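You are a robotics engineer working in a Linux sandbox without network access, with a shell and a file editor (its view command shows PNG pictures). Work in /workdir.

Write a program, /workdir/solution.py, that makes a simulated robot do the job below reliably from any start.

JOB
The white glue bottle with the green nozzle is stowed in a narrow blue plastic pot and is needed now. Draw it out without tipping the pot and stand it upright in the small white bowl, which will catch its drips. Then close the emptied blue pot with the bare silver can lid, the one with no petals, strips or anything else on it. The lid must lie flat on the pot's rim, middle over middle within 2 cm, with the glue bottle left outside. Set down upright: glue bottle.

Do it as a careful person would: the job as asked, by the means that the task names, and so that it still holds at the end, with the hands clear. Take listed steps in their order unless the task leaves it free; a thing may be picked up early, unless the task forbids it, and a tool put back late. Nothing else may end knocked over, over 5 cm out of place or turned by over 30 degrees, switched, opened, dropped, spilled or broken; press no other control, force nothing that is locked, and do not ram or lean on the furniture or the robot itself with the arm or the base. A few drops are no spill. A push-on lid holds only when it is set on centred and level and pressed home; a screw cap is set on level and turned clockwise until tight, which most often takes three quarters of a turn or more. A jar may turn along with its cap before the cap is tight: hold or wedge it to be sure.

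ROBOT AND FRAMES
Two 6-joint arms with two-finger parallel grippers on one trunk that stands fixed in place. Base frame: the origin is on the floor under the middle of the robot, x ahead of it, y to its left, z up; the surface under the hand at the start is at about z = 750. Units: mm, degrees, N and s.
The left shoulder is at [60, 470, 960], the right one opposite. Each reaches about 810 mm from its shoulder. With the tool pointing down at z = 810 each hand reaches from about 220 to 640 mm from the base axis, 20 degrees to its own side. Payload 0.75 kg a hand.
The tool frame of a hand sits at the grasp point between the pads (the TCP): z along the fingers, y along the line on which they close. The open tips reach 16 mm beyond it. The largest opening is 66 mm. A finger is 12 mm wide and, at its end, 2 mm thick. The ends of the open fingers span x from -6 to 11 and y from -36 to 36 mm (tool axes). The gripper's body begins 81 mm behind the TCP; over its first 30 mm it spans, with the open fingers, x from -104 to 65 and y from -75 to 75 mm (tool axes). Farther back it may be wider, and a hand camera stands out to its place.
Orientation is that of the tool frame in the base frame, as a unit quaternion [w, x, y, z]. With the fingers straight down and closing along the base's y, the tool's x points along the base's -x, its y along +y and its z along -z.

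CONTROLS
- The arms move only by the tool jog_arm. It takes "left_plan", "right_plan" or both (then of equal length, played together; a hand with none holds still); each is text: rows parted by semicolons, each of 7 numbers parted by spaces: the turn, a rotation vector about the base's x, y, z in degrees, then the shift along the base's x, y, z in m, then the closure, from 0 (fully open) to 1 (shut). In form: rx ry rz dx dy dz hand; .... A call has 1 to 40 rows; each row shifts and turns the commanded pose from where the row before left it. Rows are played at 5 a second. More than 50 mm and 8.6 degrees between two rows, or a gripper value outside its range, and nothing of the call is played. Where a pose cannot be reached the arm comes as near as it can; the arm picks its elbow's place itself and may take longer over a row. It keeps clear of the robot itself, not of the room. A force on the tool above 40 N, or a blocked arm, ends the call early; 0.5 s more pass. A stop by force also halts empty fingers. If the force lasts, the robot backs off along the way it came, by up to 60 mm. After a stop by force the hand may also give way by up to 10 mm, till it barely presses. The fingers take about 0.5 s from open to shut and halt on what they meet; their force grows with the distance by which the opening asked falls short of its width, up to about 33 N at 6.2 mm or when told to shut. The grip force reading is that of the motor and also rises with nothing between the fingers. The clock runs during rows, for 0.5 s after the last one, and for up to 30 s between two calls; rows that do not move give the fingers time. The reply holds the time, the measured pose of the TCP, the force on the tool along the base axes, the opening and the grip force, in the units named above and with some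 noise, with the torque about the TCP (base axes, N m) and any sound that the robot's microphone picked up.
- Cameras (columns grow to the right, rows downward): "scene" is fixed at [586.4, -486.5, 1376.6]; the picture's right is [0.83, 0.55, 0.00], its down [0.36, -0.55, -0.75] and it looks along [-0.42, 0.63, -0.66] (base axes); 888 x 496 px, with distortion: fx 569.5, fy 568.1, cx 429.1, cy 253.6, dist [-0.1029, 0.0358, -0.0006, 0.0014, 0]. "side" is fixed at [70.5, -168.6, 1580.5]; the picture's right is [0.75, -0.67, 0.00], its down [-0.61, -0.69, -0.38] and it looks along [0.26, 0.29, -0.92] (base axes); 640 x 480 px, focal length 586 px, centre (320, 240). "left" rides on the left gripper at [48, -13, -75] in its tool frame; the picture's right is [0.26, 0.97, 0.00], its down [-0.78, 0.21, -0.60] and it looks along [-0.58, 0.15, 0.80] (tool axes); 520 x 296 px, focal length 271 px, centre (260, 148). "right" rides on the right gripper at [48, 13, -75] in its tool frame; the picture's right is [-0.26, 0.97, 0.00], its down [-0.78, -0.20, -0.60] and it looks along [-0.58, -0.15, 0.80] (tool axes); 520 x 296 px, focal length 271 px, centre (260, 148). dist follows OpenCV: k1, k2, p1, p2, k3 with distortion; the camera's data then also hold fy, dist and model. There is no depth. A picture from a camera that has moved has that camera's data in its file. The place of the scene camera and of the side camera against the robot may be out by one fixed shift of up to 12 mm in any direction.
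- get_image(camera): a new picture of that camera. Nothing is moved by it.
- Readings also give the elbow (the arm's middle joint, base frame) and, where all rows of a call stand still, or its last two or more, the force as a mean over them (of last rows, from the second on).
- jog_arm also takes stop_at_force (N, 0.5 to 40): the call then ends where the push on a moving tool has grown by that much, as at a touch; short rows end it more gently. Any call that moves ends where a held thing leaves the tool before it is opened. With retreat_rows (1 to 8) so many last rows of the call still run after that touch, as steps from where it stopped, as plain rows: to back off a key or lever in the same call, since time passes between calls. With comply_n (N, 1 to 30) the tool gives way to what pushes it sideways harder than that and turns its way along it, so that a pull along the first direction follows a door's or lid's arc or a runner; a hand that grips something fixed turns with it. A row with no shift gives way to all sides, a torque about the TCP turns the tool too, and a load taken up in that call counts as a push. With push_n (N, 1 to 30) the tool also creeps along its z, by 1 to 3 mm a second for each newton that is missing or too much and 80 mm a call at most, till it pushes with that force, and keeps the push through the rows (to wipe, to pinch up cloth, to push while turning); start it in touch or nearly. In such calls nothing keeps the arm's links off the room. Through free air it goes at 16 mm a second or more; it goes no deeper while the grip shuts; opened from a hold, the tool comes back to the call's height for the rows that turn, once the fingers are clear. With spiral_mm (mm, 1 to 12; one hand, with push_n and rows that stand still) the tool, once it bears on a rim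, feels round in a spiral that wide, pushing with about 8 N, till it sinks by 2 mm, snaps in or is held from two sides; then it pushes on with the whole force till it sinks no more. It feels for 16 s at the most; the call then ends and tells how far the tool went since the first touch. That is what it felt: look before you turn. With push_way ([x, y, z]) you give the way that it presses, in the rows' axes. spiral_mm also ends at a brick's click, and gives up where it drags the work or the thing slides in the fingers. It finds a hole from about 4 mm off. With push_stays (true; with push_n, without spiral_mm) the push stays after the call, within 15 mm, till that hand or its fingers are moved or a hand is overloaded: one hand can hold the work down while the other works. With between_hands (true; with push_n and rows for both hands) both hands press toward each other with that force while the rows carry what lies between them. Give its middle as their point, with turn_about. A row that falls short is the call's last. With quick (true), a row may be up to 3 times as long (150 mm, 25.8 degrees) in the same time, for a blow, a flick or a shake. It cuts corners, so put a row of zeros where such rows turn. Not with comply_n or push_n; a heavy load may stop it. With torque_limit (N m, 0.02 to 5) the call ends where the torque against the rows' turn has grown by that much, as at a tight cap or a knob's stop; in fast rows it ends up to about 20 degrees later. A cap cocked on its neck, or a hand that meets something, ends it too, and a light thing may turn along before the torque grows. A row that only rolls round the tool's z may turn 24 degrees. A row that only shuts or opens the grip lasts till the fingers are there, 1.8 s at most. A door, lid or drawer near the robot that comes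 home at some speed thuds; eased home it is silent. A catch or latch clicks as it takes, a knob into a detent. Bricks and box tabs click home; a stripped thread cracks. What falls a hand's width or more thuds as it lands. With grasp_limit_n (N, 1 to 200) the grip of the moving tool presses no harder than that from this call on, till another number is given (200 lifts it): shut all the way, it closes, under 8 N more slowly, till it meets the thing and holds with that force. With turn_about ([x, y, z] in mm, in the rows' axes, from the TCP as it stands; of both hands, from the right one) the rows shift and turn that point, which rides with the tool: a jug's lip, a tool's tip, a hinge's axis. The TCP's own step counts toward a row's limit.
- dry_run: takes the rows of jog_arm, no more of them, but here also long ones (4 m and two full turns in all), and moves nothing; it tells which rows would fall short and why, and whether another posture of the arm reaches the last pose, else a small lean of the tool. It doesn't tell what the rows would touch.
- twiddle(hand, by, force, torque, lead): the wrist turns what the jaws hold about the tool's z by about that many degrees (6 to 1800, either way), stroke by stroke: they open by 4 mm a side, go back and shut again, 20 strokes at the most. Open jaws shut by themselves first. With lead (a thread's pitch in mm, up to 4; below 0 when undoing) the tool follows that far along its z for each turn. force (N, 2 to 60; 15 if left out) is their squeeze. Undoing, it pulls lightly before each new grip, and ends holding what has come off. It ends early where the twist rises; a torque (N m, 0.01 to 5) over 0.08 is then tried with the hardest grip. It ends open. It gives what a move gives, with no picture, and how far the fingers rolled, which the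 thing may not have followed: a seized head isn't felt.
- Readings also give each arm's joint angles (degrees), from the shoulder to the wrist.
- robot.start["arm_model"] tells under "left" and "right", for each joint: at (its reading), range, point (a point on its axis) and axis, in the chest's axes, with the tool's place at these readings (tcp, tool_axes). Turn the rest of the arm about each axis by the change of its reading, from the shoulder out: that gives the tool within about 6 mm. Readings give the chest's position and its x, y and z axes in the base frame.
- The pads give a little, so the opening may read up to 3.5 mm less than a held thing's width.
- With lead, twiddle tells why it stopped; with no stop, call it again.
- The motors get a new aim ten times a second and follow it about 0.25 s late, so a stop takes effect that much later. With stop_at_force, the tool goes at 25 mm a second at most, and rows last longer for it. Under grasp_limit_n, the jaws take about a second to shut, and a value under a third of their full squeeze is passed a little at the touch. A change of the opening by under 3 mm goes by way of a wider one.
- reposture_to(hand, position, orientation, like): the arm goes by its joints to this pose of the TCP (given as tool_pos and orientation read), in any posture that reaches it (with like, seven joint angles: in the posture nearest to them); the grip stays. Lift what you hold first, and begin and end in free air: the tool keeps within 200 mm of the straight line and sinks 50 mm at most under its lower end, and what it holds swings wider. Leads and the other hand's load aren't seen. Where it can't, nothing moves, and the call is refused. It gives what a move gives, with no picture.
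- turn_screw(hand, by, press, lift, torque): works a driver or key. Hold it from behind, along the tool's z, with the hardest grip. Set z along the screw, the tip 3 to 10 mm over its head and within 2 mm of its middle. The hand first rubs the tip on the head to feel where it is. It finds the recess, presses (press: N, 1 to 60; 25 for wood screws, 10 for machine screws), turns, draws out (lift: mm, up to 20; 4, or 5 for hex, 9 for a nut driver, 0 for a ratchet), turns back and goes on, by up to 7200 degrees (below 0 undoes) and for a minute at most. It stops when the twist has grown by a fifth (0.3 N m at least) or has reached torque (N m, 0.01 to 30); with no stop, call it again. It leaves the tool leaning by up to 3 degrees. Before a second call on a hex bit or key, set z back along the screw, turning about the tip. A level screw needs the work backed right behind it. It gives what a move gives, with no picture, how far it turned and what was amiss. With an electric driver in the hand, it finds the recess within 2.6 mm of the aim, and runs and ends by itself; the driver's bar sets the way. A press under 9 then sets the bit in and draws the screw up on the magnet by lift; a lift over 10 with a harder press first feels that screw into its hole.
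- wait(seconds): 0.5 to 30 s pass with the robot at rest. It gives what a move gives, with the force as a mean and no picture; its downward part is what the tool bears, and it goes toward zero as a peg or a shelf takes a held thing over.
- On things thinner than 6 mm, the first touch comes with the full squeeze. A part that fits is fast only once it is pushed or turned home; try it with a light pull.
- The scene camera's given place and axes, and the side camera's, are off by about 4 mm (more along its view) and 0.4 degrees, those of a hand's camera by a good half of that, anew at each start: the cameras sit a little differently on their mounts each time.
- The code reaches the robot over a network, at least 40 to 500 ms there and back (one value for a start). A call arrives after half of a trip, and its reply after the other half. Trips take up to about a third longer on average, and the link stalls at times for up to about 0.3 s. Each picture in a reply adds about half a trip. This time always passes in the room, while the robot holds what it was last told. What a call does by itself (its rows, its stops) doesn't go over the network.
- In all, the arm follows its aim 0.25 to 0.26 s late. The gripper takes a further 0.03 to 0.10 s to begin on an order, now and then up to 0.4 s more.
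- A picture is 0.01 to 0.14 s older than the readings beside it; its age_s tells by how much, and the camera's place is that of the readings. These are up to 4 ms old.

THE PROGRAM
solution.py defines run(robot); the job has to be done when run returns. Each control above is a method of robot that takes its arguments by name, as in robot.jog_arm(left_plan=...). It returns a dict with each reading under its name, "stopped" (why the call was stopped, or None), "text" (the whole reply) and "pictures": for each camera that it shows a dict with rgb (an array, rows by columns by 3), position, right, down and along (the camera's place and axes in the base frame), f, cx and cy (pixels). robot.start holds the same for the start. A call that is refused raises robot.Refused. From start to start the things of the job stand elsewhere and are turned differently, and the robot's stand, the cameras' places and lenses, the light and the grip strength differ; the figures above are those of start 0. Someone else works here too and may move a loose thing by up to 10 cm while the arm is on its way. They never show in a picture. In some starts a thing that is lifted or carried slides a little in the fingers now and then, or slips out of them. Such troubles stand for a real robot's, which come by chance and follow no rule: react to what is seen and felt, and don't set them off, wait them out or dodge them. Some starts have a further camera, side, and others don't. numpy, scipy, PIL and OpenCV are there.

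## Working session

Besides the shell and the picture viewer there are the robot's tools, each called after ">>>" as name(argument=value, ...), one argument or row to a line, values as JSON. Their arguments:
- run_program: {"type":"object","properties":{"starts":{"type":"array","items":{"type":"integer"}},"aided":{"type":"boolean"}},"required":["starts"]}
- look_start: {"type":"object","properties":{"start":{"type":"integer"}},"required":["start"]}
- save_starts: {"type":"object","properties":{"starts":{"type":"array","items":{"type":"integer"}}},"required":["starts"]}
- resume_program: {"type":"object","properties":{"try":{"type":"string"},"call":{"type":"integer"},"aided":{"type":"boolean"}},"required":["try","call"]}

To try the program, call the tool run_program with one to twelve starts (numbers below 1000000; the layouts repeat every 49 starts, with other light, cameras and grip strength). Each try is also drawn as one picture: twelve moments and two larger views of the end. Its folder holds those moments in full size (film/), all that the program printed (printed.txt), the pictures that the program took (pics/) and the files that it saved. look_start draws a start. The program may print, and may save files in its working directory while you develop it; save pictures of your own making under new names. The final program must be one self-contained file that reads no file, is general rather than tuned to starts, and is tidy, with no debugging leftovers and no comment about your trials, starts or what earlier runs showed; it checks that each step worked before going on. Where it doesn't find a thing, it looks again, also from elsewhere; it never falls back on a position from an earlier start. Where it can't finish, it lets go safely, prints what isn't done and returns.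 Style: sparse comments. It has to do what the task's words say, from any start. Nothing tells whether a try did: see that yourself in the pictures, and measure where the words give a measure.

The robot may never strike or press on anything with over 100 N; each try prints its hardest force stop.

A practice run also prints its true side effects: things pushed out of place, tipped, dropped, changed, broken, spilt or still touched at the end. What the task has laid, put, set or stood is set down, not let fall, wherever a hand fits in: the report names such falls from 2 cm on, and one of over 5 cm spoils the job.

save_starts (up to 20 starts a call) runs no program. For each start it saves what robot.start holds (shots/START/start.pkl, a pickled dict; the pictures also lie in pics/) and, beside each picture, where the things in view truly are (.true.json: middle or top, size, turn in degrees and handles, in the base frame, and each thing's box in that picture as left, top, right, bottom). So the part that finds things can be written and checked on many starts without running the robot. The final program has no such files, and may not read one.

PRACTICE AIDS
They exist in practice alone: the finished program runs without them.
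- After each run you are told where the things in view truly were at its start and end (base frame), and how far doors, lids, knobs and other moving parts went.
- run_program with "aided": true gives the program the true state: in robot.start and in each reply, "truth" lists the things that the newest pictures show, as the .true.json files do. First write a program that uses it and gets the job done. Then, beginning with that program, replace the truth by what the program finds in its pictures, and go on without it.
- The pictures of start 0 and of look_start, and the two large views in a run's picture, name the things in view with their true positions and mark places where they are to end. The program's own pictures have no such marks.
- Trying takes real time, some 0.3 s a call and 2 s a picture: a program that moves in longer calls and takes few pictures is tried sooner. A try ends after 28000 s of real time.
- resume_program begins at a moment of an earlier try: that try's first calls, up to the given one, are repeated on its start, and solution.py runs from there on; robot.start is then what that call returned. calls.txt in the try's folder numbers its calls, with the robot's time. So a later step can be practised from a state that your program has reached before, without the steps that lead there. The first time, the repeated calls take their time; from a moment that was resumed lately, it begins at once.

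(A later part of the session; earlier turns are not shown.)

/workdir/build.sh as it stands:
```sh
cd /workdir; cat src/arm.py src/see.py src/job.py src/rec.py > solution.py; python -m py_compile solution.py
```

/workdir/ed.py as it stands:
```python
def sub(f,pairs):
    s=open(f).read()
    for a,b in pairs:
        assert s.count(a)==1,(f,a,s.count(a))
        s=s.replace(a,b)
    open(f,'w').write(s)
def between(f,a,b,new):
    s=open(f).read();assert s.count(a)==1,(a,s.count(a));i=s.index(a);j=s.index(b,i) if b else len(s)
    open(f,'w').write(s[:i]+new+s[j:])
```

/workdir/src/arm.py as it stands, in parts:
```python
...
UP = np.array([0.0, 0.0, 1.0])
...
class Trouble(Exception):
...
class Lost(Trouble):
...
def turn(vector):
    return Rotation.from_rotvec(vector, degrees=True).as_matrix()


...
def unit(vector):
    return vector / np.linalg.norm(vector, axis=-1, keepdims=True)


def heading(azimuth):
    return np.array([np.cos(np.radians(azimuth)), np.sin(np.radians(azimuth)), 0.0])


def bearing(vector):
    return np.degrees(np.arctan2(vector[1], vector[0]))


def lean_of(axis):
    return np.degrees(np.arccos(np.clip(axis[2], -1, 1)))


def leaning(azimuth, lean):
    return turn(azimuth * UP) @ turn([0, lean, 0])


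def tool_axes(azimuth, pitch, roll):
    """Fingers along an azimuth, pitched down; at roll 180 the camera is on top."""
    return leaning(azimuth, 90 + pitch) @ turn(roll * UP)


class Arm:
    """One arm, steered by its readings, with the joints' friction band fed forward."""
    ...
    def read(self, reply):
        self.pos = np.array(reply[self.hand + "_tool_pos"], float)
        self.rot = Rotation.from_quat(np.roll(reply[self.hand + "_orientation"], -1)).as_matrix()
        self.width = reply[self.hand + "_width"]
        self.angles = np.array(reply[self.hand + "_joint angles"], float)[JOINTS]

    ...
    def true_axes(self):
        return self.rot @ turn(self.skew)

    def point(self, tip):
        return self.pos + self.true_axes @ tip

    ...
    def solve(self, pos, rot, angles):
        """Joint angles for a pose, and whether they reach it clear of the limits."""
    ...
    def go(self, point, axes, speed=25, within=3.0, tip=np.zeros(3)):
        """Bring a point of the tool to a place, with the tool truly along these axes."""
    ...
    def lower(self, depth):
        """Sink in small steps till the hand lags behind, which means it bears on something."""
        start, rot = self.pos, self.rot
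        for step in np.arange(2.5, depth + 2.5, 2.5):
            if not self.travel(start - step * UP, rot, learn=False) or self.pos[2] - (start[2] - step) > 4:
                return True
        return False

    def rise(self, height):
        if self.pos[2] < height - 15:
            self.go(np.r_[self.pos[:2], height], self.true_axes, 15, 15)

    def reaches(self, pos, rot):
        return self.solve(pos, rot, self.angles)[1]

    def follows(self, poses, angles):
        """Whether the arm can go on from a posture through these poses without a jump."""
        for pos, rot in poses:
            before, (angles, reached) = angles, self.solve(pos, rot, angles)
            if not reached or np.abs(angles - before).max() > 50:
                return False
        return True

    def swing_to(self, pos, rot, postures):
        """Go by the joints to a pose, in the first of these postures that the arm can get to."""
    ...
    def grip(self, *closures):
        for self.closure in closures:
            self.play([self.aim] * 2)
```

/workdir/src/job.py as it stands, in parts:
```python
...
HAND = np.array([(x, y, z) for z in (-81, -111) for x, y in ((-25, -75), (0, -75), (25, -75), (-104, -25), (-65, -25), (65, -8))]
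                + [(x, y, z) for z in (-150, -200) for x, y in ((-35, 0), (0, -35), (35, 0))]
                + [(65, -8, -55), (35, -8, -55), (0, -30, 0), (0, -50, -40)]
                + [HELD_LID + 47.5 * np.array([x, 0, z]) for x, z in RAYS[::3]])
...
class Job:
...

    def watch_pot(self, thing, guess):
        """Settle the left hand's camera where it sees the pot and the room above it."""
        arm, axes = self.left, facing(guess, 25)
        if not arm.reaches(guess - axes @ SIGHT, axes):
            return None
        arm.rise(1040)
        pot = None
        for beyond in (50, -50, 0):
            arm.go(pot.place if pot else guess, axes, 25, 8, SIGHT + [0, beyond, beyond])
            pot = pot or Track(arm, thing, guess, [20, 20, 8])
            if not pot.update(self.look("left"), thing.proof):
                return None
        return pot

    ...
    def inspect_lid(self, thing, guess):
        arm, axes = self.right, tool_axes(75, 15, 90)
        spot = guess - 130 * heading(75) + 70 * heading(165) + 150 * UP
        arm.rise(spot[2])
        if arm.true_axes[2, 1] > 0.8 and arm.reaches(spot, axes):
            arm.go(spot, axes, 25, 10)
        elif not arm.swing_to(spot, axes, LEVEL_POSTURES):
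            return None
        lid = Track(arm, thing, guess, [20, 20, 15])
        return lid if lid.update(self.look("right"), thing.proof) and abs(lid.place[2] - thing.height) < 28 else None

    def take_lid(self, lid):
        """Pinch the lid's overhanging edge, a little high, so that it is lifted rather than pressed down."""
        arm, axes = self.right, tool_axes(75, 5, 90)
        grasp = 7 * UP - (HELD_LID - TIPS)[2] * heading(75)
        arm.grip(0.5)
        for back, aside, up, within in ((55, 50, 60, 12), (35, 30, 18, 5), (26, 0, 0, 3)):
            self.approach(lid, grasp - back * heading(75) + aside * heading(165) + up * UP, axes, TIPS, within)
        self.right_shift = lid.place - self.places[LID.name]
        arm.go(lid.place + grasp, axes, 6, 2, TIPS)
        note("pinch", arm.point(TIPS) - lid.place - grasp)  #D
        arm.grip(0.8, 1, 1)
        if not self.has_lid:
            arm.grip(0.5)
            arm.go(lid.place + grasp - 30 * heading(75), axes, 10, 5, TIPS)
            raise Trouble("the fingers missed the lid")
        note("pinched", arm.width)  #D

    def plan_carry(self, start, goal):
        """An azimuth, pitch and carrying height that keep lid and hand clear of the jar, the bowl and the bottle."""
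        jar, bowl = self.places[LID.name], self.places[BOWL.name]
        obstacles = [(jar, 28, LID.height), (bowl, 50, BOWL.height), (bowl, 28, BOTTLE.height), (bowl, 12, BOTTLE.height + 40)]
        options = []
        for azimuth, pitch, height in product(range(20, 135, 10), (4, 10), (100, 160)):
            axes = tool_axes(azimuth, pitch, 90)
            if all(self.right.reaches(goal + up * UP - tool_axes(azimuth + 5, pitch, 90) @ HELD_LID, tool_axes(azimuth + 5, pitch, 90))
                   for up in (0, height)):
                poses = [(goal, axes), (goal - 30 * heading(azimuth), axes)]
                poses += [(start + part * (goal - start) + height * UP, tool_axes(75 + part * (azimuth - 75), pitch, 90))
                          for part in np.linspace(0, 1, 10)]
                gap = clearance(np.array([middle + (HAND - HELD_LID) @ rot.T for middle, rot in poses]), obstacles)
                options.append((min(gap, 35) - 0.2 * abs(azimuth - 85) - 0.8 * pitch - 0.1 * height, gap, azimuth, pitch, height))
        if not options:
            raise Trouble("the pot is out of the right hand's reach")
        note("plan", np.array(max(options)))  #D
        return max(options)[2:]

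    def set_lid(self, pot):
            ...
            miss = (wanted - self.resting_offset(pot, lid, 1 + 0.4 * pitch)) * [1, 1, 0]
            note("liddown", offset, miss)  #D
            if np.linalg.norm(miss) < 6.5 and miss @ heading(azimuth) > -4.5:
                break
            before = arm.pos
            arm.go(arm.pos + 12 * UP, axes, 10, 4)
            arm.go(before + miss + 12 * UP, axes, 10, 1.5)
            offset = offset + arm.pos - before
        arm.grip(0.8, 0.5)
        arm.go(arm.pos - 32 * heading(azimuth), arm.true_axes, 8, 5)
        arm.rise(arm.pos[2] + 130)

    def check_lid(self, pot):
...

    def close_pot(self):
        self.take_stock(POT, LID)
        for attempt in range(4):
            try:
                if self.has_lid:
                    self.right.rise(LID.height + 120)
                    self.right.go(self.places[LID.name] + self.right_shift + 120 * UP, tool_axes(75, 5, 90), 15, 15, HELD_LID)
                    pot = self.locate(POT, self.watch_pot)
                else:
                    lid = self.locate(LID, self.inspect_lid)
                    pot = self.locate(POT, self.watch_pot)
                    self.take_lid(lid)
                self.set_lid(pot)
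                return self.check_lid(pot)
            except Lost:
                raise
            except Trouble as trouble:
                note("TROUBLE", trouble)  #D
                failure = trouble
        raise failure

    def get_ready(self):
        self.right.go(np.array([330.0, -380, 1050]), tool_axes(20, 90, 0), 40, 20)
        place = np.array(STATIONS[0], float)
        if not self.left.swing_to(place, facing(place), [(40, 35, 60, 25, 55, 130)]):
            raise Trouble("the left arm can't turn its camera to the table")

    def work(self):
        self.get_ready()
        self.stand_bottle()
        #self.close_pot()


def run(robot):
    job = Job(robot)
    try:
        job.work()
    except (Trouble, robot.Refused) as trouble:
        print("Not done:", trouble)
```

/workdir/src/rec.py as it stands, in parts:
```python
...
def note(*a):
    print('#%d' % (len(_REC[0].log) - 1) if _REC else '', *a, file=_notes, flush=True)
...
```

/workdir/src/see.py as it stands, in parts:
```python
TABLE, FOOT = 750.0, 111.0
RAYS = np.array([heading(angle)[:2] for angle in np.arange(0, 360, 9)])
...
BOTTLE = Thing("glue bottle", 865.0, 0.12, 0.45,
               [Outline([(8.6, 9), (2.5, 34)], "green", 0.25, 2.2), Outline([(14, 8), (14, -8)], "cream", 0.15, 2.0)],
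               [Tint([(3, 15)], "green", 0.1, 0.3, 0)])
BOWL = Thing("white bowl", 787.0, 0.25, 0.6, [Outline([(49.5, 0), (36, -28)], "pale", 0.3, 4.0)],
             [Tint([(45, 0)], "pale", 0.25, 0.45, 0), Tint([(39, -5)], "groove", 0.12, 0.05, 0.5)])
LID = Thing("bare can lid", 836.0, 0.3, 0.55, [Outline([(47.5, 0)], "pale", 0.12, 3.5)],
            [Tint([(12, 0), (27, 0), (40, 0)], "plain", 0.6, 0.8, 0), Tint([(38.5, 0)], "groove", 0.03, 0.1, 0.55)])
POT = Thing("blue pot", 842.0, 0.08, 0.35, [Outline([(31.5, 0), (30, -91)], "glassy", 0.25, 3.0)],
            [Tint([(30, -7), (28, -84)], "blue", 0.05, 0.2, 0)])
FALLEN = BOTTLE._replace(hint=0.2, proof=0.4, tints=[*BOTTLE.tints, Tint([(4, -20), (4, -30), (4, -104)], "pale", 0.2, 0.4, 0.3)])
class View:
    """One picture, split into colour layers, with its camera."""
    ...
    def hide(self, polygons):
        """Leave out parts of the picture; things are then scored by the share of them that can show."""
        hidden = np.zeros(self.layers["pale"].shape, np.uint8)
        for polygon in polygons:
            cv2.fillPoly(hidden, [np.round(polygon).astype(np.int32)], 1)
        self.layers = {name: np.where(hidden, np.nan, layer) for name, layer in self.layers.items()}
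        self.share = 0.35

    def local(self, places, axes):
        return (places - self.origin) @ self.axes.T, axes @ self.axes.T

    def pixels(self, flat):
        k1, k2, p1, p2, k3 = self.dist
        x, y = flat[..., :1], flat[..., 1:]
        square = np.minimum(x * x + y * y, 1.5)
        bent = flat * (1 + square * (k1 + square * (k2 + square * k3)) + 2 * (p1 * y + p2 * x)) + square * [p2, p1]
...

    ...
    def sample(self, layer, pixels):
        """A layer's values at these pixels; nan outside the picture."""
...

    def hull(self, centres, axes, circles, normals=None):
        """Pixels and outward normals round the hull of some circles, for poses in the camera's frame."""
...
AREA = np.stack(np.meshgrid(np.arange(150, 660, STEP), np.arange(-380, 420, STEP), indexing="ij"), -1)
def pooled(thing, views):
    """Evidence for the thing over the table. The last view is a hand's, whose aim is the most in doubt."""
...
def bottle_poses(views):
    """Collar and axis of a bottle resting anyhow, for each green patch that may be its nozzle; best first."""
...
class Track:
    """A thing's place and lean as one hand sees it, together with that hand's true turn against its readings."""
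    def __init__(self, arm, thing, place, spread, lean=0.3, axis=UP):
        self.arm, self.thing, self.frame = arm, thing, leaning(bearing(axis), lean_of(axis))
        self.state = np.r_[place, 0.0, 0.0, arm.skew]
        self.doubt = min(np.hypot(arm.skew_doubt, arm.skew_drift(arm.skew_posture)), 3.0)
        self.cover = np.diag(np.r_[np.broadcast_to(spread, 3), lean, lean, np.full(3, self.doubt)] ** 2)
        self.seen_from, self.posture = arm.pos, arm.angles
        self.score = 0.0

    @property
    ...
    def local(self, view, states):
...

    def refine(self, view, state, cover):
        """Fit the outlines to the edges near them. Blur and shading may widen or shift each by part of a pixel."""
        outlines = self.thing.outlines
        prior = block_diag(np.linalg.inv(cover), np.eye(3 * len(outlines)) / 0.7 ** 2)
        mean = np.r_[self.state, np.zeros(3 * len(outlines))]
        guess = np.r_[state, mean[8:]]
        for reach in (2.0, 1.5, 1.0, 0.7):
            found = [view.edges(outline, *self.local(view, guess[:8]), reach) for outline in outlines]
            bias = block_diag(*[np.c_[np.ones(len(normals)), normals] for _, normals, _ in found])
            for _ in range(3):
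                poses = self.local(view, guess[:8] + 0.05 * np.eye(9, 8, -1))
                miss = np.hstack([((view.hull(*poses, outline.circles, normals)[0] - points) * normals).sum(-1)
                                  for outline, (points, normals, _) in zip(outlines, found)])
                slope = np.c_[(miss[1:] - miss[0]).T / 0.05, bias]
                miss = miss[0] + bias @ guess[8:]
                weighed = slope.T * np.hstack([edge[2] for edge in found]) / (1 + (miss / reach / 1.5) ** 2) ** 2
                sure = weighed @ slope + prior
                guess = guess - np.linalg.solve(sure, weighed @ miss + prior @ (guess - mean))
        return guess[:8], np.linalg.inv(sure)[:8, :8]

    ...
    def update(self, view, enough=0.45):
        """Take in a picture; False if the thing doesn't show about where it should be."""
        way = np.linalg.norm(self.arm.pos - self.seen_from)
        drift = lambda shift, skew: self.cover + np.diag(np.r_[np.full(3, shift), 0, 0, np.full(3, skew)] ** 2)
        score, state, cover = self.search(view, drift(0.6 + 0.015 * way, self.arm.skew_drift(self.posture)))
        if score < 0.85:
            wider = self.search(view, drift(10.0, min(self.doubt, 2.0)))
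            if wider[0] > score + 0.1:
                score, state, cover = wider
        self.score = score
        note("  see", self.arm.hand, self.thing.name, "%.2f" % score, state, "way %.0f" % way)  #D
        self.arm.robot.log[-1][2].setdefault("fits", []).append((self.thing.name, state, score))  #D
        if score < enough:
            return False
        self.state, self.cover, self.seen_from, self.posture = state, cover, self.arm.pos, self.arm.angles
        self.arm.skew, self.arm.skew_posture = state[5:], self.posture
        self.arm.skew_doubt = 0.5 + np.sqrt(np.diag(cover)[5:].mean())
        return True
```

```bash
cd /workdir && python - <<'EOF'
from ed import *
sub('src/arm.py',[
('''        if self.pos[2] < height - 15:
            self.go(np.r_[self.pos[:2], height], self.true_axes, 15, 15)
''','''        for level in np.arange(height, self.pos[2] + 15, -20):
            if self.reaches(np.r_[self.pos[:2], level], self.rot):
                return self.go(np.r_[self.pos[:2], level], self.true_axes, 15, 15)
'''),
])
sub('src/see.py',[
("        self.score = 0.0\n","        self.view = None\n"),
("        self.score = score\n","        self.score = score  #D\n"),
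("self.state, self.cover, self.seen_from, self.posture = state, cover, self.arm.pos, self.arm.angles","self.state, self.cover, self.view = state, cover, view\n        self.seen_from, self.posture = self.arm.pos, self.arm.angles"),
('''    def refine(self''','''    def beside(self, view, offsets):
        """Points at these offsets from the thing, each with the thing's axis, in a camera's frame."""
        return self.local(view, self.state + np.pad(offsets, [(0, 0), (0, 5)]))

    def refine(self'''),
])
s=open('src/job.py').read()
i=s.index('    def watch_pot');j=s.index('    def close_pot')
lidpart=s[i:j]
head='''

# Points in the tool frame: the left camera, what it looks at from afar, the pads' middle, the fingertips,
# their lower corner when the hand is pitched, and a held lid's middle.
EYE = np.array([48.0, -13.0, -75.0])
SIGHT = EYE + 330 * np.array([-0.57, 0.09, 0.82])
PAD = np.array([2.5, 0.0, 9.0])
TIPS = np.array([3.0, 0.0, 16.0])
CORNER = np.array([-2.0, 0.0, 16.0])
HELD_LID = TIPS + [0, 0, 34]

BOWL_DEPTH = 30.0
ROUND_COLLAR, COLLAR_GRIP = 1 - 43 / 66, 1 - 23.5 / 66
SHOULDER = np.array([60.0, 470.0, 960.0])
STATIONS = [(400, 60, 1040), (310, 230, 1040), (340, -110, 1030), (480, 200, 1040)]
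LOOKING_POSTURE = np.array([40, 35, 60, 25, 55, 130])
LEVEL_POSTURES = [(10, 33, 125, -80, -79, 100), (10, 33, 125, 100, 79, -80)]
# Pixels of the left camera that its fingers cover as they hold the bottle.
FINGERS = [[(0, 105), (224, 70), (208, 150), (180, 296), (0, 296)],
           [(296, 82), (420, 145), (520, 160), (520, 296), (290, 296), (286, 160)]]


def facing(place, pitch=55):
    """Axes for the left hand at a place: off its shoulder's bearing to spare the wrist's limit, flatter far out."""
    far = np.clip((apart(place, SHOULDER) - 630) / 100, 0, 1.25)
    return tool_axes(bearing(place - SHOULDER) - 31 + 17 * far, min(pitch, 55 - 22 * far), 180)


def apart(one, other):
    return np.linalg.norm(one[..., :2] - other[..., :2], axis=-1)


def hand_points(side):
    """Points on the outside of a gripper, its camera and its wrist, in the tool frame."""
    body = [*product((-25, 0, 25), (-75, -35, 35, 75)), *product((-104, -65), (-25, 25))]
    return np.array([(x, y, z) for z in (-81, -111) for x, y in body]
                    + [(x, y - 13 * side, z) for x, y, z in product((35, 65), (-21, 21), (-55, -111))]
                    + [(*35 * ray, z) for z in (-150, -200) for ray in RAYS[::10]]
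                    + [(0, -30, 0), (0, 30, 0), (0, -50, -40), (0, 50, -40)])


def clearance(points, obstacles):
    """The least gap between each set of points and upright cylinders, which are given as place, radius and top."""
    gaps = [np.maximum(apart(points, place) - radius, points[..., 2] - top) for place, radius, top in obstacles]
    return np.min(gaps, axis=(0, -1))


def persist(step, tries):
    """Repeat a step, which starts from whatever it finds, till it reports its work done."""
    failure = Trouble("its result didn't hold")
    for _ in range(tries):
        try:
            if step():
                return
        except Lost:
            raise
        except Trouble as trouble:
            note("TROUBLE", trouble)  #D
            failure = trouble
    raise failure


class Job:
    def __init__(self, robot):
        self.robot = robot
        self.left, self.right = Arm(robot, "left"), Arm(robot, "right")
        self.fixed = [camera for camera in ("scene", "side") if camera in robot.start["pictures"]]
        self.places = {}
        self.foot = np.zeros(3)
        self.bowl = self.right_shift = self.pinch_pose = None
        self.lid_azimuth = 75
        self.bottle_set = False

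    @property
    def has_bottle(self):
        return self.left.closure >= COLLAR_GRIP and self.left.width > 24.6

    @property
    def has_lid(self):
        return self.right.closure == 1 and self.right.width > 0.15

    def obstacles(self):
        sizes = {POT.name: (32, POT.height), LID.name: (48, LID.height), BOWL.name: (50, BOWL.height)}
        return [(self.places[name], *size) for name, size in sizes.items() if name in self.places]

    # Looking

    def look(self, camera):
        view = View(self.robot.get_image(camera=camera)["pictures"][camera])
        if camera == "left" and self.has_bottle:
            self.check_hold(view)
        return view

    def check_hold(self, view):
        """See where the bottle now hangs in the fingers, then leave it and them out of the picture."""
        arm = self.left
        bottle = Track(arm, BOTTLE, arm.point(self.foot) + FOOT * UP, [2, 2, 12], 1.0)
        if bottle.update(view):
            self.foot[:] = arm.true_axes.T @ (bottle.place - FOOT * bottle.axis - arm.pos)
        note("  hold", self.foot)  #D
        centres, axes = bottle.beside(view, np.outer([0, -13, 13], heading(bearing(arm.rot[:, 2]))))
        view.hide([*FINGERS, view.hull(centres[0], axes[0], [(5, 36), (16, 9), (16, -9)])[0],
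                   *view.hull(centres, axes, [(15, -26), (15, -FOOT)])[0]])

    def approach(self, track, offset, axes, tip, within):
        """Line a point of the tool up with a tracked thing, looking anew after each move."""
        arm = track.arm
        for _ in range(6):
            aimed_at = track.place
            arm.go(aimed_at + offset, axes, 12, within / 2 + 0.5, tip)
            if not track.update(self.look(arm.hand), 0.4):
                raise Trouble("the %s was lost from sight" % track.thing.name)
            note("  miss", arm.point(tip) - track.place - offset)  #D
            if np.linalg.norm(arm.point(tip) - track.place - offset) < within:
                return
            if within < 5 and apart(aimed_at, track.place) > 12:
                raise Trouble("the %s has moved" % track.thing.name)
        raise Trouble("the hand won't line up with the %s" % track.thing.name)

    def glide(self, spot, axes):
        """Take the left hand up, then over the table to a pose for looking."""
        arm = self.left
        arm.rise(min(spot[2], 990))
        if not self.has_bottle:
            arm.closure = 0.0
        if np.abs(arm.angles - LOOKING_POSTURE)[3:].max() < 80 and abs(arm.rot[2, 1]) < 0.2 and arm.rot[2, 0] > 0.3:
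            arm.go(spot, axes, 30, 10)
        elif not arm.swing_to(spot, axes, [LOOKING_POSTURE]):
            raise Trouble("the left arm can't turn its camera to the table")

    def survey(self, station):
        spot = np.array(station, float)
        self.glide(spot, facing(spot))
        return [self.look(camera) for camera in [*self.fixed, "left"]]

    def hover(self, place):
        """A picture from above a place, or from beside it where a held bottle would hide it."""
        spot = np.r_[place[:2], 985]
        if self.has_bottle:
            spot += facing(place) @ [0, -90, 0] - 55 * heading(bearing(facing(place)[:, 2]))
        spot -= max(apart(spot, SHOULDER) - 720, 0) * heading(bearing(spot - SHOULDER))
        self.glide(spot, facing(spot))
        return self.look("left")

    def guesses(self, thing, views):
        """The likeliest places of a thing in views of the whole table, best first."""
        evidence = pooled(thing, views)
        if thing.name in self.places:
            evidence *= np.where(apart(AREA, self.places[thing.name]) < 140, 1, 0.6)
        if thing is LID and BOWL.name in self.places:
            evidence[apart(AREA, self.places[BOWL.name]) < 75] = 0
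        found = []
        while len(found) < 2 and evidence.max() > thing.hint:
            found.append(np.r_[AREA[np.unravel_index(evidence.argmax(), evidence.shape)], thing.height])
            note("survey", thing.name, found[-1], "%.2f" % evidence.max())  #D
            evidence[apart(AREA, found[-1]) < 60] = 0
        if thing is BOTTLE and not found:
            return [collar for collar, _ in bottle_poses(views)[:3]]
        return found

    def take_stock(self, *things):
        views = self.survey(STATIONS[0])
        for thing in things:
            for guess in self.guesses(thing, views)[:1]:
                self.places[thing.name] = guess

    def locate(self, thing, inspect):
        """Look closely where the thing is thought to be, then wherever fresh views from other sides suggest it."""
        fresh = (guess for station in STATIONS for guess in self.guesses(thing, self.survey(station)))
        for guess in chain([self.places[thing.name]] if thing.name in self.places else [], fresh):
            track = inspect(thing, guess)
            if track:
                self.places[thing.name] = guess if apart(guess, track.place) < 50 else np.r_[track.place[:2], guess[2]]
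                return track
            note("guess", thing.name, guess, "failed")  #D
        raise Lost("the %s can't be found" % thing.name)

    def upright_in(self, view, thing, guess):
        track = Track(self.left, thing, np.r_[guess[:2], thing.height], [20, 20, 15])
        return track if track.update(view, thing.proof) and abs(track.place[2] - thing.height) < 25 else None

    def inspect_bowl(self, thing, guess):
        return self.upright_in(self.hover(guess), thing, guess)

    def inspect_bottle(self, thing, guess):
        view = self.hover(guess)
        standing = self.upright_in(view, thing, guess)
        if standing:
            return standing
        for collar, axis in bottle_poses([view])[:2]:
            fallen = Track(self.left, FALLEN, collar, [6, 6, 12], 8, axis)
            if fallen.update(view, FALLEN.proof) and fallen.update(self.hover(collar + 45 * unit(collar - self.left.pos)), FALLEN.proof):
                return fallen
        return None

    # The bottle

    def stands_in_bowl(self, bottle):
        bowl = Track(self.left, BOWL, bottle.place - (FOOT - BOWL_DEPTH) * UP, [8, 8, 5])
        found = bowl.update(bottle.view)
        note("stands", found, bottle.place - bowl.place)  #D
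        return found and apart(bottle.place, bowl.place) < 18 and lean_of(bottle.axis) < 8

    def flat_faces_on(self, bottle):
        """Whether the bottle's broad shoulders run along the fingers, so that these can reach down past the collar."""
        across = self.left.true_axes[:, 1]
        spots, _ = bottle.beside(bottle.view, 21 * np.array([across, -across, np.cross(across, UP), np.cross(UP, across)]) - 22 * UP)
        pale = bottle.view.sample("pale", bottle.view.pixels(spots[:, :2] / spots[:, 2:]))
        note("flat", np.round(pale * 100))  #D
        return pale[2:].min() > pale[:2].min() + 0.05

    def take_bottle(self, bottle):
        arm, axes = self.left, facing(bottle.place)
        self.bottle_set = False
        self.approach(bottle, 45 * UP, axes, CORNER, 7)
        depth = 27 if self.flat_faces_on(bottle) else 9
        arm.grip(ROUND_COLLAR)
        for height, within in ((12, 3), (-depth, 2.5)):
            self.approach(bottle, height * UP, axes, CORNER, within)
        self.foot[:] = arm.true_axes.T @ (bottle.place - FOOT * bottle.axis - arm.pos)
        note("grip", self.foot)  #D
        arm.grip(0.45, COLLAR_GRIP)
        if not self.has_bottle or arm.width > 32:
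            arm.grip(ROUND_COLLAR)
            raise Trouble("the fingers missed the bottle's collar")
        note("gripped", arm.width)  #D
        arm.go(arm.pos + (35 if apart(bottle.place, self.bowl.place) < 30 else 130) * UP, arm.true_axes, 6, 10)
        note("lifted", arm.width)  #D

    def set_bottle(self):
        arm, place = self.left, self.bowl.place
        axes = facing(place)
        arm.go(np.r_[place[:2], arm.point(self.foot)[2]], axes, 20, 15, self.foot)
        bowl = Track(arm, BOWL, place, [8, 8, 6])
        for height, within in ((22, 6), (-10, 3)):
            self.approach(bowl, height * UP, axes, self.foot, within)
        touched = arm.lower(arm.point(self.foot)[2] - bowl.place[2] + BOWL_DEPTH + 20)
        self.look("left")
        note("down", arm.point(self.foot) - bowl.place)  #D
        if not (touched and self.has_bottle and arm.point(self.foot)[2] < bowl.place[2] - BOWL_DEPTH / 2):
            raise Trouble("the bottle didn't come to rest in the bowl")
        self.places[BOTTLE.name], self.bottle_set = self.places[BOWL.name], True
        arm.grip(0.5, ROUND_COLLAR)

    def plan_raising(self, bottle):
        """A posture, and poses of collar and hand, that turn a fallen bottle up about its foot, clear of everything."""
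        arm, hand, near = self.left, hand_points(1) - PAD, self.obstacles()
        foot, azimuth, lean = bottle.place - FOOT * bottle.axis, bearing(bottle.axis), lean_of(bottle.axis)
        # Nothing is known of what stands beyond the pot, so that is kept clear of, like the robot's own base.
        bounds = [(self.places[POT.name] + [1070, 0, 0], 1000, 810), (np.array([-825, 0, 0]), 1000, 790)]
        parts = np.linspace(0, 1, 7)[:, None]
        spots = [np.r_[foot[:2] + shift, TABLE + 12] for shift in [(0, 0), *45 * RAYS[::5], *90 * RAYS[::5]]]
        options = []
        for swing in range(-160, 161, 32):
            frames = np.array([leaning(azimuth + part * swing, (1 - part) * lean) for part in parts[:, 0]])
            for pitch, roll, hop, spot in product((15, 30, 45), (0, 180), (10, 45), spots):
                collars = foot + parts * (spot - foot) + hop * np.sin(np.pi * parts) ** 0.5 * UP + FOOT * frames[:, :, 2]
                axes = frames @ tool_axes(0, pitch, roll)
                gaps = clearance(collars[:, None] + hand @ axes.transpose(0, 2, 1), [*near, *bounds, (foot, 2000, TABLE)])
                room = clearance(collars[:, None] - np.array([[40], [75], [FOOT]]) * frames[:, None, :, 2], near + bounds) - 27
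                crowding = (np.maximum(22 - gaps, 0) ** 2).sum() + (parts[:, 0] * np.maximum(15 - room, 0) ** 2).sum()
                if gaps.min() > 0:
                    options.append((crowding + 0.3 * abs(swing) + abs(pitch - 30) + hop + apart(spot, foot) / 2, collars, axes))
        for cost, collars, axes in sorted(options, key=lambda option: option[0])[:400]:
            poses = list(zip(collars - axes @ PAD, axes))
            poses = [(poses[0][0] + up * UP, axes[0]) for up in (200, 100)] + poses + [(poses[-1][0] + 90 * UP, axes[-1])]
            for roll in (-120, 0, 120):
                posture, reached = arm.solve(*poses[0], np.r_[LOOKING_POSTURE[:5], roll])
                if reached and arm.follows(poses, posture):
                    note("raising", "%.0f" % cost, posture, collars[-1], axes[-1][:, 2] * 100, axes[-1][2, 0])  #D
                    return posture, collars, axes
        raise Trouble("the fallen bottle lies where the hand can't get at it")

    def raise_bottle(self, bottle):
        """Stand a fallen bottle on the table, from where it can be taken as from the pot."""
        arm = self.left
        self.bottle_set = False
        posture, collars, axes = self.plan_raising(bottle)
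        if not arm.swing_to(collars[0] - axes[0] @ PAD + 200 * UP, axes[0], [posture]):
            raise Trouble("the left arm can't turn to the fallen bottle")
        arm.grip(0.2)
        for height, within in ((90, 15), (45, 6), (18, 3), (0, 3)):
            self.approach(bottle, height * UP, axes[0], PAD, within)
        try:
            arm.grip(0.5, 1)
            for collar, rot in zip(collars[1:] + bottle.place - collars[0], axes[1:]):
                if not self.has_bottle or arm.width > 32:
                    raise Trouble("the fingers have no hold on the fallen bottle")
                arm.go(collar, rot, 10, 12, PAD)
        finally:
            if self.has_bottle:
                arm.lower(60)
            note("raised", arm.point(PAD))  #D
            self.places[BOTTLE.name] = arm.point(PAD)
            arm.grip(COLLAR_GRIP, 0.5, 0.2)

    def stand_bottle(self):
        """One step on toward the bottle standing in the bowl; True once it is seen to stand there."""
        if self.has_bottle or not self.bowl:
            self.bowl = self.locate(BOWL, self.inspect_bowl)
        if not self.has_bottle:
            bottle = self.locate(BOTTLE, self.inspect_bottle)
            self.places.setdefault(POT.name, np.r_[self.places[BOTTLE.name][:2], POT.height])
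            if self.bottle_set and self.stands_in_bowl(bottle):
                return True
            if lean_of(bottle.axis) > 25:
                self.raise_bottle(bottle)
                return False
            self.take_bottle(bottle)
        self.set_bottle()
        return False

    # The lid

'''
tail='''    def close_pot(self):
        if self.has_lid:
            self.right.rise(LID.height + 120)
            self.right.go(self.pinch_pose[0] + 120 * UP, self.pinch_pose[1], 15, 15)
            pot = self.locate(POT, self.watch_pot)
        else:
            lid = self.locate(LID, self.inspect_lid)
            pot = self.locate(POT, self.watch_pot)
            self.take_lid(lid)
        self.set_lid(pot)
        self.check_lid(pot)
        return True

    # The whole job

    def begin(self):
        self.right.go(np.array([330.0, -380, 1050]), tool_axes(20, 90, 0), 40, 20)
        self.take_stock(BOTTLE, BOWL, LID)

    def let_go(self):
        """Put down whatever is still held, and lift the hands clear."""
        left, right = self.left, self.right
        if self.has_lid:
            right.rise(LID.height + 120)
            for up in (120, 15):
                right.go(self.pinch_pose[0] + up * UP, self.pinch_pose[1], 12, 5)
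            right.lower(40)
            self.release_lid()
        if self.has_bottle:
            spots = np.array([(x, y, TABLE + 15.0) for x in range(260, 421, 40) for y in range(-60, 261, 40)])
            spot = spots[clearance(spots[:, None] - 200 * UP, self.obstacles()).argmax()]
            self.glide(np.r_[spot[:2], 990], facing(spot))
            self.look("left")
            left.go(spot + 15 * UP, facing(spot), 8, 8, self.foot)
            left.lower(60)
            left.grip(0.5, ROUND_COLLAR)
        for arm in (left, right):
            arm.rise(1000)


def run(robot):
    job = Job(robot)
    undone = ["standing the glue bottle in the bowl", "closing the pot with the lid"]
    try:
        job.begin()
        persist(job.stand_bottle, 12)
        first = undone.pop(0)
        job.take_stock(POT, LID)
        persist(job.close_pot, 4)
        undone = [first]
        persist(job.stand_bottle, 6)
    except (Trouble, robot.Refused) as trouble:
        print("Not done: %s (%s)." % (" and ".join(undone), trouble))
    try:
        job.let_go()
    except (Trouble, robot.Refused) as trouble:
        print("The hands aren't clear: %s." % trouble)
'''
open('src/job.py','w').write(head+lidpart+tail)
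sub('src/job.py',[
('''        arm.rise(1040)
        pot = None
''','''        self.glide(guess - axes @ (SIGHT + [0, 50, 50]), axes)
        pot = None
'''),
('''            arm.go(pot.place if pot else guess, axes, 25, 8, SIGHT + [0, beyond, beyond])
            pot = pot or Track(arm, thing, guess, [20, 20, 8])
''','''            if pot:
                arm.go(pot.place, axes, 25, 8, SIGHT + [0, beyond, beyond])
            pot = pot or Track(arm, thing, guess, [20, 20, 8])
'''),
('''        arm, axes = self.right, tool_axes(75, 15, 90)
        spot = guess - 130 * heading(75) + 70 * heading(165) + 150 * UP
''','''        arm, axes = self.right, tool_axes(self.lid_azimuth, 15, 90)
        spot = guess + turn(self.lid_azimuth * UP) @ [-130, 70, 150]
'''),
('''        arm, axes = self.right, tool_axes(75, 5, 90)
        grasp = 7 * UP - (HELD_LID - TIPS)[2] * heading(75)
''','''        arm, axes, way = self.right, tool_axes(self.lid_azimuth, 5, 90), turn(self.lid_azimuth * UP)
        grasp = way @ [-(HELD_LID - TIPS)[2], 0, 7]
'''),
("grasp - back * heading(75) + aside * heading(165) + up * UP, axes","grasp + way @ [-back, aside, up], axes"),
('''            arm.grip(0.5)
            arm.go(lid.place + grasp - 30 * heading(75), axes, 10, 5, TIPS)
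''','''            self.release_lid()
'''),
('''        note("pinched", arm.width)  #D
''','''        self.pinch_pose = arm.pos, arm.true_axes
        note("pinched", arm.width)  #D

    def release_lid(self):
        arm = self.right
        arm.grip(0.8, 0.5)
        arm.go(arm.pos - 32 * heading(bearing(arm.rot[:, 2])), arm.true_axes, 8, 5)
        arm.rise(arm.pos[2] + 130)
'''),
('''        arm.grip(0.8, 0.5)
        arm.go(arm.pos - 32 * heading(azimuth), arm.true_axes, 8, 5)
        arm.rise(arm.pos[2] + 130)
''','''        self.release_lid()
        self.places[LID.name], self.lid_azimuth = goal, azimuth
'''),
('''        jar, bowl = self.places[LID.name], self.places[BOWL.name]
        obstacles = [(jar, 28, LID.height), (bowl, 50, BOWL.height), (bowl, 28, BOTTLE.height), (bowl, 12, BOTTLE.height + 40)]
''','''        bowl = self.places[BOWL.name]
        obstacles = [(self.jar, 28, LID.height), (bowl, 50, BOWL.height), (bowl, 28, BOTTLE.height), (bowl, 12, BOTTLE.height + 40)]
        load = np.r_[hand_points(-1) - HELD_LID, 47.5 * np.insert(RAYS[::3], 1, 0, 1)]
'''),
("tool_axes(75 + part * (azimuth - 75), pitch, 90))","tool_axes(azimuth + (1 - part) * (self.lid_azimuth - azimuth), pitch, 90))"),
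("np.array([middle + (HAND - HELD_LID) @ rot.T for middle, rot in poses]), obstacles)","np.vstack([middle + load @ rot.T for middle, rot in poses]), obstacles)"),
("self.bowl = self.right_shift = self.pinch_pose = None","self.bowl = self.jar = self.right_shift = self.pinch_pose = None"),
("            self.take_lid(lid)\n","            if self.jar is None or apart(self.places[LID.name], self.places[POT.name]) > 60:\n                self.jar = self.places[LID.name]\n            self.take_lid(lid)\n"),
])
EOF
cat >> src/rec.py <<'EOF'
EOF
sh build.sh; python -m pyflakes solution.py 2>&1 | head
```

```text
python3.13: No module named pyflakes
```

>>> run_program(
  starts=[3,15,16,18,23,24],
  aided=true,
)

```text
start 3: the program ran to its end; ended at 273 s after 115 calls; force stops 0; side effects: none; picture: runs/017_start3/film.png
truly, at the start (base frame, mm): glue bottle middle [520.0, -10.0, 812.0], turned -90.0 degrees; bead bowl top [313.0, 139.0, 757.0], turned 110.0 degrees; bare can lid middle [430.0, -210.0, 836.0], turned -90.0 degrees; plastic pot middle [520.0, -10.0, 796.0], turned -90.0 degrees; bowl middle [313.0, 139.0, 769.0], turned 110.0 degrees; glue nozzle middle [520.0, -10.0, 883.0], turned to 180.0 degrees (shut 0.0, open 180.0); bead jar middle [430.0, -210.0, 792.0], turned -90.0 degrees; glue bottle collar middle [520.0, -10.0, 865.0], turned -90.0 degrees; hot glue stick middle [581.0, 338.0, 884.0], slid to 0.0 (shut 0.0, open 44.0); glue gun switch middle [620.0, 345.0, 907.0], slid to 0.0 (shut 0.0, open 12.0); paper rose middle [651.0, 70.0, 802.0], turned -90.0 degrees; glue gun middle [671.0, 354.0, 838.0], turned 10.0 degrees; paper scrap middle [674.0, 100.0, 790.0]; paper scrap middle [692.0, 75.0, 790.0]; battery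 pack middle [650.0, 350.0, 761.0], turned 10.0 degrees; tassel stand middle [722.0, 67.0, 838.0], turned -90.0 degrees
truly, at the end (base frame, mm): glue bottle middle [311.0, 130.0, 815.0], turned -87.0 degrees; bead bowl top [312.0, 133.0, 757.0], turned 111.0 degrees; bare can lid middle [521.0, -22.0, 843.0], turned -69.0 degrees; plastic pot middle [522.0, -13.0, 796.0], turned -89.0 degrees; glue nozzle middle [311.0, 130.0, 886.0], turned to 180.0 degrees (shut 0.0, open 180.0); glue bottle collar middle [311.0, 130.0, 868.0], turned -87.0 degrees; bowl middle [312.0, 133.0, 769.0], turned 111.0 degrees; bead jar middle [430.0, -210.0, 792.0], turned -90.0 degrees; paper sheet middle [633.0, -149.0, 750.0]; paper rose middle [716.0, -54.0, 801.0], turned -90.0 degrees; paper rose middle [651.0, 70.0, 802.0], turned -90.0 degrees; pencil middle [747.0, -90.0, 793.0], turned 68.0 degrees; can lid with two petals middle [710.0, -219.0, 791.0], turned -90.0 degrees; paper petal middle [744.0, -194.0, 801.0]; tassel stand middle [722.0, 67.0, 838.0], turned -90.0 degrees; paper scrap middle [692.0, 75.0, 790.0]
truly, parts that move: glue nozzle turns from 0 (shut) to 180 (open) degrees: 180 at the start, 180 to 180 on the way, 180 at the end; hot glue stick slides from 0 (shut) to 44 (open) mm: 0 at the start, 0 to 0 on the way, 0 at the end; glue gun switch slides from 0 (shut) to 12 (open) mm: 0 at the start, 0 to 0 on the way, 0 at the end; glue gun trigger slides from 0 (shut) to 10 (open) mm: -0 at the start, -0 to -0 on the way, -0 at the end

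start 15: the program ran to its end; ended at 349 s after 146 calls; force stops 0; side effects: glue bottle tipped; picture: runs/017_start15/film.png
truly, at the start (base frame, mm): glue bottle middle [470.0, 40.0, 812.0], turned -90.0 degrees; bead bowl top [227.0, 196.0, 757.0], turned -99.0 degrees; bare can lid middle [380.0, -160.0, 836.0], turned -90.0 degrees; plastic pot middle [470.0, 40.0, 796.0], turned -90.0 degrees; glue nozzle middle [470.0, 40.0, 883.0], turned to 180.0 degrees (shut 0.0, open 180.0); glue bottle collar middle [470.0, 40.0, 865.0], turned -90.0 degrees; bowl middle [227.0, 196.0, 769.0], turned -99.0 degrees; hot glue stick middle [531.0, 388.0, 884.0], slid to 0.0 (shut 0.0, open 44.0); glue gun switch middle [570.0, 395.0, 907.0], slid to 0.0 (shut 0.0, open 12.0); paper rose middle [601.0, 120.0, 802.0], turned -90.0 degrees; paper sheet middle [570.0, -270.0, 751.0]; paper scrap middle [624.0, 150.0, 790.0]; bead jar middle [380.0, -160.0, 792.0], turned -90.0 degrees; paper scrap middle [642.0, 125.0, 790.0]; glue gun middle [621.0, 404.0, 838.0], turned 10.0 degrees; tassel stand middle [672.0, 117.0, 838.0], turned -90.0 degrees
truly, at the end (base frame, mm): glue bottle middle [357.0, 238.0, 764.0], turned -70.0 degrees; bead bowl top [224.0, 195.0, 757.0], turned -100.0 degrees; bare can lid middle [380.0, -160.0, 836.0], turned -90.0 degrees; plastic pot middle [470.0, 41.0, 796.0], turned -88.0 degrees; bowl middle [224.0, 195.0, 769.0], turned -100.0 degrees; glue bottle collar middle [407.0, 257.0, 764.0], turned -70.0 degrees; glue nozzle middle [424.0, 263.0, 764.0], turned to 180.0 degrees (shut 0.0, open 180.0); hot glue stick middle [531.0, 388.0, 884.0], slid to 0.0 (shut 0.0, open 44.0); glue gun switch middle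 [570.0, 395.0, 907.0], slid to 0.0 (shut 0.0, open 12.0); bead jar middle [380.0, -160.0, 792.0], turned -90.0 degrees; water bowl middle [290.0, 560.0, 778.0], turned -90.0 degrees; glue gun middle [621.0, 404.0, 838.0], turned 10.0 degrees; paper rose middle [601.0, 120.0, 802.0], turned -90.0 degrees; glue gun trigger middle [616.0, 403.0, 849.0], slid to -0.0 (shut 0.0, open 10.0); paper sheet middle [570.0, -270.0, 751.0]; paper scrap middle [624.0, 150.0, 790.0]
truly, parts that move: glue nozzle turns from 0 (shut) to 180 (open) degrees: 180 at the start, 180 to 180 on the way, 180 at the end; hot glue stick slides from 0 (shut) to 44 (open) mm: 0 at the start, 0 to 0 on the way, 0 at the end; glue gun switch slides from 0 (shut) to 12 (open) mm: 0 at the start, 0 to 0 on the way, 0 at the end; glue gun trigger slides from 0 (shut) to 10 (open) mm: -0 at the start, -0 to -0 on the way, -0 at the end
Not done: standing the glue bottle in the bowl and closing the pot with the lid (the left arm can't turn its camera to the table).

start 16: the program ran to its end; ended at 234 s after 102 calls; force stops 0; side effects: glue bottle tipped; picture: runs/017_start16/film.png
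truly, at the start (base frame, mm): glue bottle middle [470.0, -10.0, 812.0], turned -90.0 degrees; bead bowl top [273.0, -5.0, 757.0], turned -116.0 degrees; bare can lid middle [380.0, -210.0, 836.0], turned -90.0 degrees; plastic pot middle [470.0, -10.0, 796.0], turned -90.0 degrees; glue nozzle middle [470.0, -10.0, 883.0], turned to 180.0 degrees (shut 0.0, open 180.0); glue bottle collar middle [470.0, -10.0, 865.0], turned -90.0 degrees; bowl middle [273.0, -5.0, 769.0], turned -116.0 degrees; bead jar middle [380.0, -210.0, 792.0], turned -90.0 degrees; hot glue stick middle [531.0, 338.0, 884.0], slid to 0.0 (shut 0.0, open 44.0); paper rose middle [601.0, 70.0, 802.0], turned -90.0 degrees; glue gun switch middle [571.0, 345.0, 907.0], slid to 0.0 (shut 0.0, open 12.0); paper scrap middle [624.0, 100.0, 790.0]; paper scrap middle [642.0, 75.0, 790.0]; tassel stand middle [672.0, 67.0, 838.0], turned -90.0 degrees; glue gun middle [621.0, 354.0, 838.0], turned 10.0 degrees; wiping cloth middle [649.0, 153.0, 751.0]
truly, at the end (base frame, mm): glue bottle middle [413.0, 274.0, 776.0], turned -136.0 degrees; bead bowl top [273.0, -5.0, 757.0], turned -116.0 degrees; bare can lid middle [380.0, -210.0, 836.0], turned -90.0 degrees; plastic pot middle [469.0, -10.0, 796.0], turned -91.0 degrees; hot glue stick middle [531.0, 338.0, 884.0], slid to 0.0 (shut 0.0, open 44.0); glue gun switch middle [571.0, 345.0, 907.0], slid to 0.0 (shut 0.0, open 12.0); glue bottle collar middle [380.0, 315.0, 777.0], turned -136.0 degrees; glue nozzle middle [369.0, 329.0, 777.0], turned to 180.0 degrees (shut 0.0, open 180.0); glue gun middle [621.0, 354.0, 838.0], turned 10.0 degrees; glue gun trigger middle [616.0, 353.0, 849.0], slid to -0.0 (shut 0.0, open 10.0); battery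 pack middle [600.0, 350.0, 761.0], turned 10.0 degrees; bead jar middle [380.0, -210.0, 792.0], turned -90.0 degrees; paper rose middle [601.0, 70.0, 802.0], turned -90.0 degrees; paper scrap middle [624.0, 100.0, 790.0]; wiping cloth middle [649.0, 153.0, 751.0]; paper scrap middle [642.0, 75.0, 790.0]
truly, parts that move: glue nozzle turns from 0 (shut) to 180 (open) degrees: 180 at the start, 180 to 180 on the way, 180 at the end; hot glue stick slides from 0 (shut) to 44 (open) mm: 0 at the start, 0 to 0 on the way, 0 at the end; glue gun switch slides from 0 (shut) to 12 (open) mm: 0 at the start, 0 to 0 on the way, 0 at the end; glue gun trigger slides from 0 (shut) to 10 (open) mm: -0 at the start, -0 to -0 on the way, -0 at the end
Not done: standing the glue bottle in the bowl and closing the pot with the lid (the white bowl can't be found).

start 18: the program ran to its end; ended at 126 s after 64 calls; force stops 0; side effects: glue bottle tipped; glue bottle is still touched; picture: runs/017_start18/film.png
truly, at the start (base frame, mm): glue bottle middle [470.0, -10.0, 812.0], turned -90.0 degrees; bead bowl top [267.0, 73.0, 757.0], turned -85.0 degrees; bare can lid middle [380.0, -210.0, 836.0], turned -90.0 degrees; plastic pot middle [470.0, -10.0, 796.0], turned -90.0 degrees; bead jar middle [380.0, -210.0, 792.0], turned -90.0 degrees; glue nozzle middle [470.0, -10.0, 883.0], turned to 180.0 degrees (shut 0.0, open 180.0); glue bottle collar middle [470.0, -10.0, 865.0], turned -90.0 degrees; bowl middle [267.0, 73.0, 769.0], turned -85.0 degrees; paper sheet middle [570.0, -320.0, 751.0]; paper sheet middle [583.0, -149.0, 750.0]; can lid with two petals middle [660.0, -219.0, 791.0], turned -90.0 degrees; paper petal middle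 [694.0, -194.0, 801.0]; ruler middle [685.0, -304.0, 791.0], turned -121.0 degrees; paper petal middle [703.0, -216.0, 802.0]; paper rose middle [666.0, -54.0, 801.0], turned -90.0 degrees; paper strip middle [707.0, -329.0, 792.0]
truly, at the end (base frame, mm): glue bottle middle [430.0, -185.0, 954.0], turned -87.0 degrees; bead bowl top [267.0, 73.0, 757.0], turned -85.0 degrees; bare can lid middle [370.0, -213.0, 836.0], turned -92.0 degrees; plastic pot middle [470.0, -10.0, 796.0], turned -90.0 degrees; glue bottle collar middle [407.0, -159.0, 994.0], turned -87.0 degrees; glue nozzle middle [399.0, -150.0, 1008.0], turned to 180.0 degrees (shut 0.0, open 180.0); bead jar middle [380.0, -210.0, 792.0], turned -90.0 degrees; paper sheet middle [583.0, -149.0, 750.0]; can lid with two petals middle [660.0, -219.0, 791.0], turned -90.0 degrees; paper sheet middle [570.0, -320.0, 751.0]; paper rose middle [666.0, -54.0, 801.0], turned -90.0 degrees; paper petal middle [694.0, -194.0, 801.0]; paper petal middle [703.0, -216.0, 802.0]; paper rose middle [601.0, 70.0, 802.0], turned -90.0 degrees; pencil middle [697.0, -90.0, 793.0], turned 68.0 degrees; bowl middle [267.0, 73.0, 769.0], turned -85.0 degrees
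truly, parts that move: glue nozzle turns from 0 (shut) to 180 (open) degrees: 180 at the start, 180 to 180 on the way, 180 at the end
Not done: standing the glue bottle in the bowl and closing the pot with the lid (the left arm can't turn its camera to the table).
The hands aren't clear: the left arm can't turn its camera to the table.

start 23: the program ran to its end; ended at 147 s after 78 calls; force stops 0; side effects: none; picture: runs/017_start23/film.png
truly, at the start (base frame, mm): glue bottle middle [470.0, 90.0, 812.0], turned -90.0 degrees; bead bowl top [246.0, 48.0, 757.0], turned -2.0 degrees; bare can lid middle [380.0, -110.0, 836.0], turned -90.0 degrees; plastic pot middle [470.0, 90.0, 796.0], turned -90.0 degrees; bead jar middle [380.0, -110.0, 792.0], turned -90.0 degrees; glue nozzle middle [470.0, 90.0, 883.0], turned to 180.0 degrees (shut 0.0, open 180.0); glue bottle collar middle [470.0, 90.0, 865.0], turned -90.0 degrees; bowl middle [246.0, 48.0, 769.0], turned -2.0 degrees; paper sheet middle [570.0, -220.0, 751.0]; paper sheet middle [583.0, -49.0, 750.0]; can lid with two petals middle [659.0, -119.0, 791.0], turned -90.0 degrees; paper petal middle [694.0, -94.0, 801.0]; ruler middle [685.0, -204.0, 791.0], turned -121.0 degrees; paper petal middle [703.0, -116.0, 802.0]; paper rose middle [601.0, 170.0, 802.0], turned -90.0 degrees; paper rose middle [666.0, 46.0, 801.0], turned -90.0 degrees
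truly, at the end (base frame, mm): glue bottle middle [350.0, 251.0, 808.0], turned -87.0 degrees; bead bowl top [246.0, 48.0, 757.0], turned -2.0 degrees; bare can lid middle [380.0, -110.0, 836.0], turned -90.0 degrees; plastic pot middle [470.0, 90.0, 796.0], turned -89.0 degrees; glue nozzle middle [352.0, 251.0, 879.0], turned to 180.0 degrees (shut 0.0, open 180.0); glue bottle collar middle [351.0, 251.0, 861.0], turned -87.0 degrees; hot glue stick middle [531.0, 438.0, 884.0], slid to 0.0 (shut 0.0, open 44.0); bowl middle [246.0, 48.0, 769.0], turned -2.0 degrees; paper rose middle [601.0, 170.0, 802.0], turned -90.0 degrees; glue gun middle [621.0, 454.0, 838.0], turned 10.0 degrees; paper scrap middle [624.0, 200.0, 790.0]; paper scrap middle [642.0, 175.0, 790.0]; bead jar middle [380.0, -110.0, 792.0], turned -90.0 degrees; tassel stand middle [672.0, 167.0, 838.0], turned -90.0 degrees; battery pack middle [600.0, 450.0, 761.0], turned 10.0 degrees; wiping cloth middle [649.0, 253.0, 751.0]
truly, parts that move: glue nozzle turns from 0 (shut) to 180 (open) degrees: 180 at the start, 180 to 180 on the way, 180 at the end; hot glue stick slides from 0 (shut) to 44 (open) mm: 0 at the start, 0 to 0 on the way, 0 at the end
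Not done: standing the glue bottle in the bowl and closing the pot with the lid (the white bowl can't be found).

start 24: the program ran to its end; ended at 479 s after 107 calls; force stops 0; side effects: glue bottle tipped; bead bowl tipped; bead bowl was pushed out of place; glue bottle was dropped, not set down; picture: runs/017_start24/film.png
truly, at the start (base frame, mm): glue bottle middle [470.0, 40.0, 812.0], turned -90.0 degrees; bead bowl top [309.0, 101.0, 757.0], turned -160.0 degrees; bare can lid middle [380.0, -160.0, 836.0], turned -90.0 degrees; plastic pot middle [470.0, 40.0, 796.0], turned -90.0 degrees; glue nozzle middle [470.0, 40.0, 883.0], turned to 180.0 degrees (shut 0.0, open 180.0); glue bottle collar middle [470.0, 40.0, 865.0], turned -90.0 degrees; bowl middle [309.0, 101.0, 769.0], turned -160.0 degrees; bead jar middle [380.0, -160.0, 792.0], turned -90.0 degrees; hot glue stick middle [531.0, 388.0, 884.0], slid to 0.0 (shut 0.0, open 44.0); paper rose middle [601.0, 120.0, 802.0], turned -90.0 degrees; paper scrap middle [624.0, 150.0, 790.0]; paper scrap middle [642.0, 125.0, 790.0]; tassel stand middle [672.0, 117.0, 838.0], turned -90.0 degrees; glue gun middle [621.0, 404.0, 838.0], turned 10.0 degrees; wiping cloth middle [649.0, 203.0, 751.0]; paper rose middle [666.0, -4.0, 801.0], turned -90.0 degrees
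truly, at the end (base frame, mm): glue bottle middle [311.0, -7.0, 767.0], turned -5.0 degrees; bead bowl top [316.0, 82.0, 786.0], turned -178.0 degrees; bare can lid middle [380.0, -160.0, 836.0], turned -90.0 degrees; plastic pot middle [470.0, 40.0, 796.0], turned -91.0 degrees; glue bottle collar middle [306.0, -59.0, 764.0], turned -5.0 degrees; glue nozzle middle [304.0, -77.0, 763.0], turned to 180.0 degrees (shut 0.0, open 180.0); bead jar middle [380.0, -160.0, 792.0], turned -90.0 degrees; bowl middle [314.0, 71.0, 790.0], turned -178.0 degrees; paper sheet middle [583.0, -99.0, 750.0]; paper rose middle [601.0, 120.0, 802.0], turned -90.0 degrees; paper sheet middle [570.0, -270.0, 751.0]; paper rose middle [666.0, -4.0, 801.0], turned -90.0 degrees; can lid with two petals middle [659.0, -169.0, 791.0], turned -90.0 degrees; paper scrap middle [624.0, 150.0, 790.0]; paper scrap middle [642.0, 125.0, 790.0]; paper petal middle [694.0, -144.0, 801.0]
truly, parts that move: glue nozzle turns from 0 (shut) to 180 (open) degrees: 180 at the start, 180 to 180 on the way, 180 at the end; hot glue stick slides from 0 (shut) to 44 (open) mm: 0 at the start, 0 to 0 on the way, 0 at the end
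Not done: standing the glue bottle in the bowl and closing the pot with the lid (the fallen bottle lies where the hand can't get at it).
```

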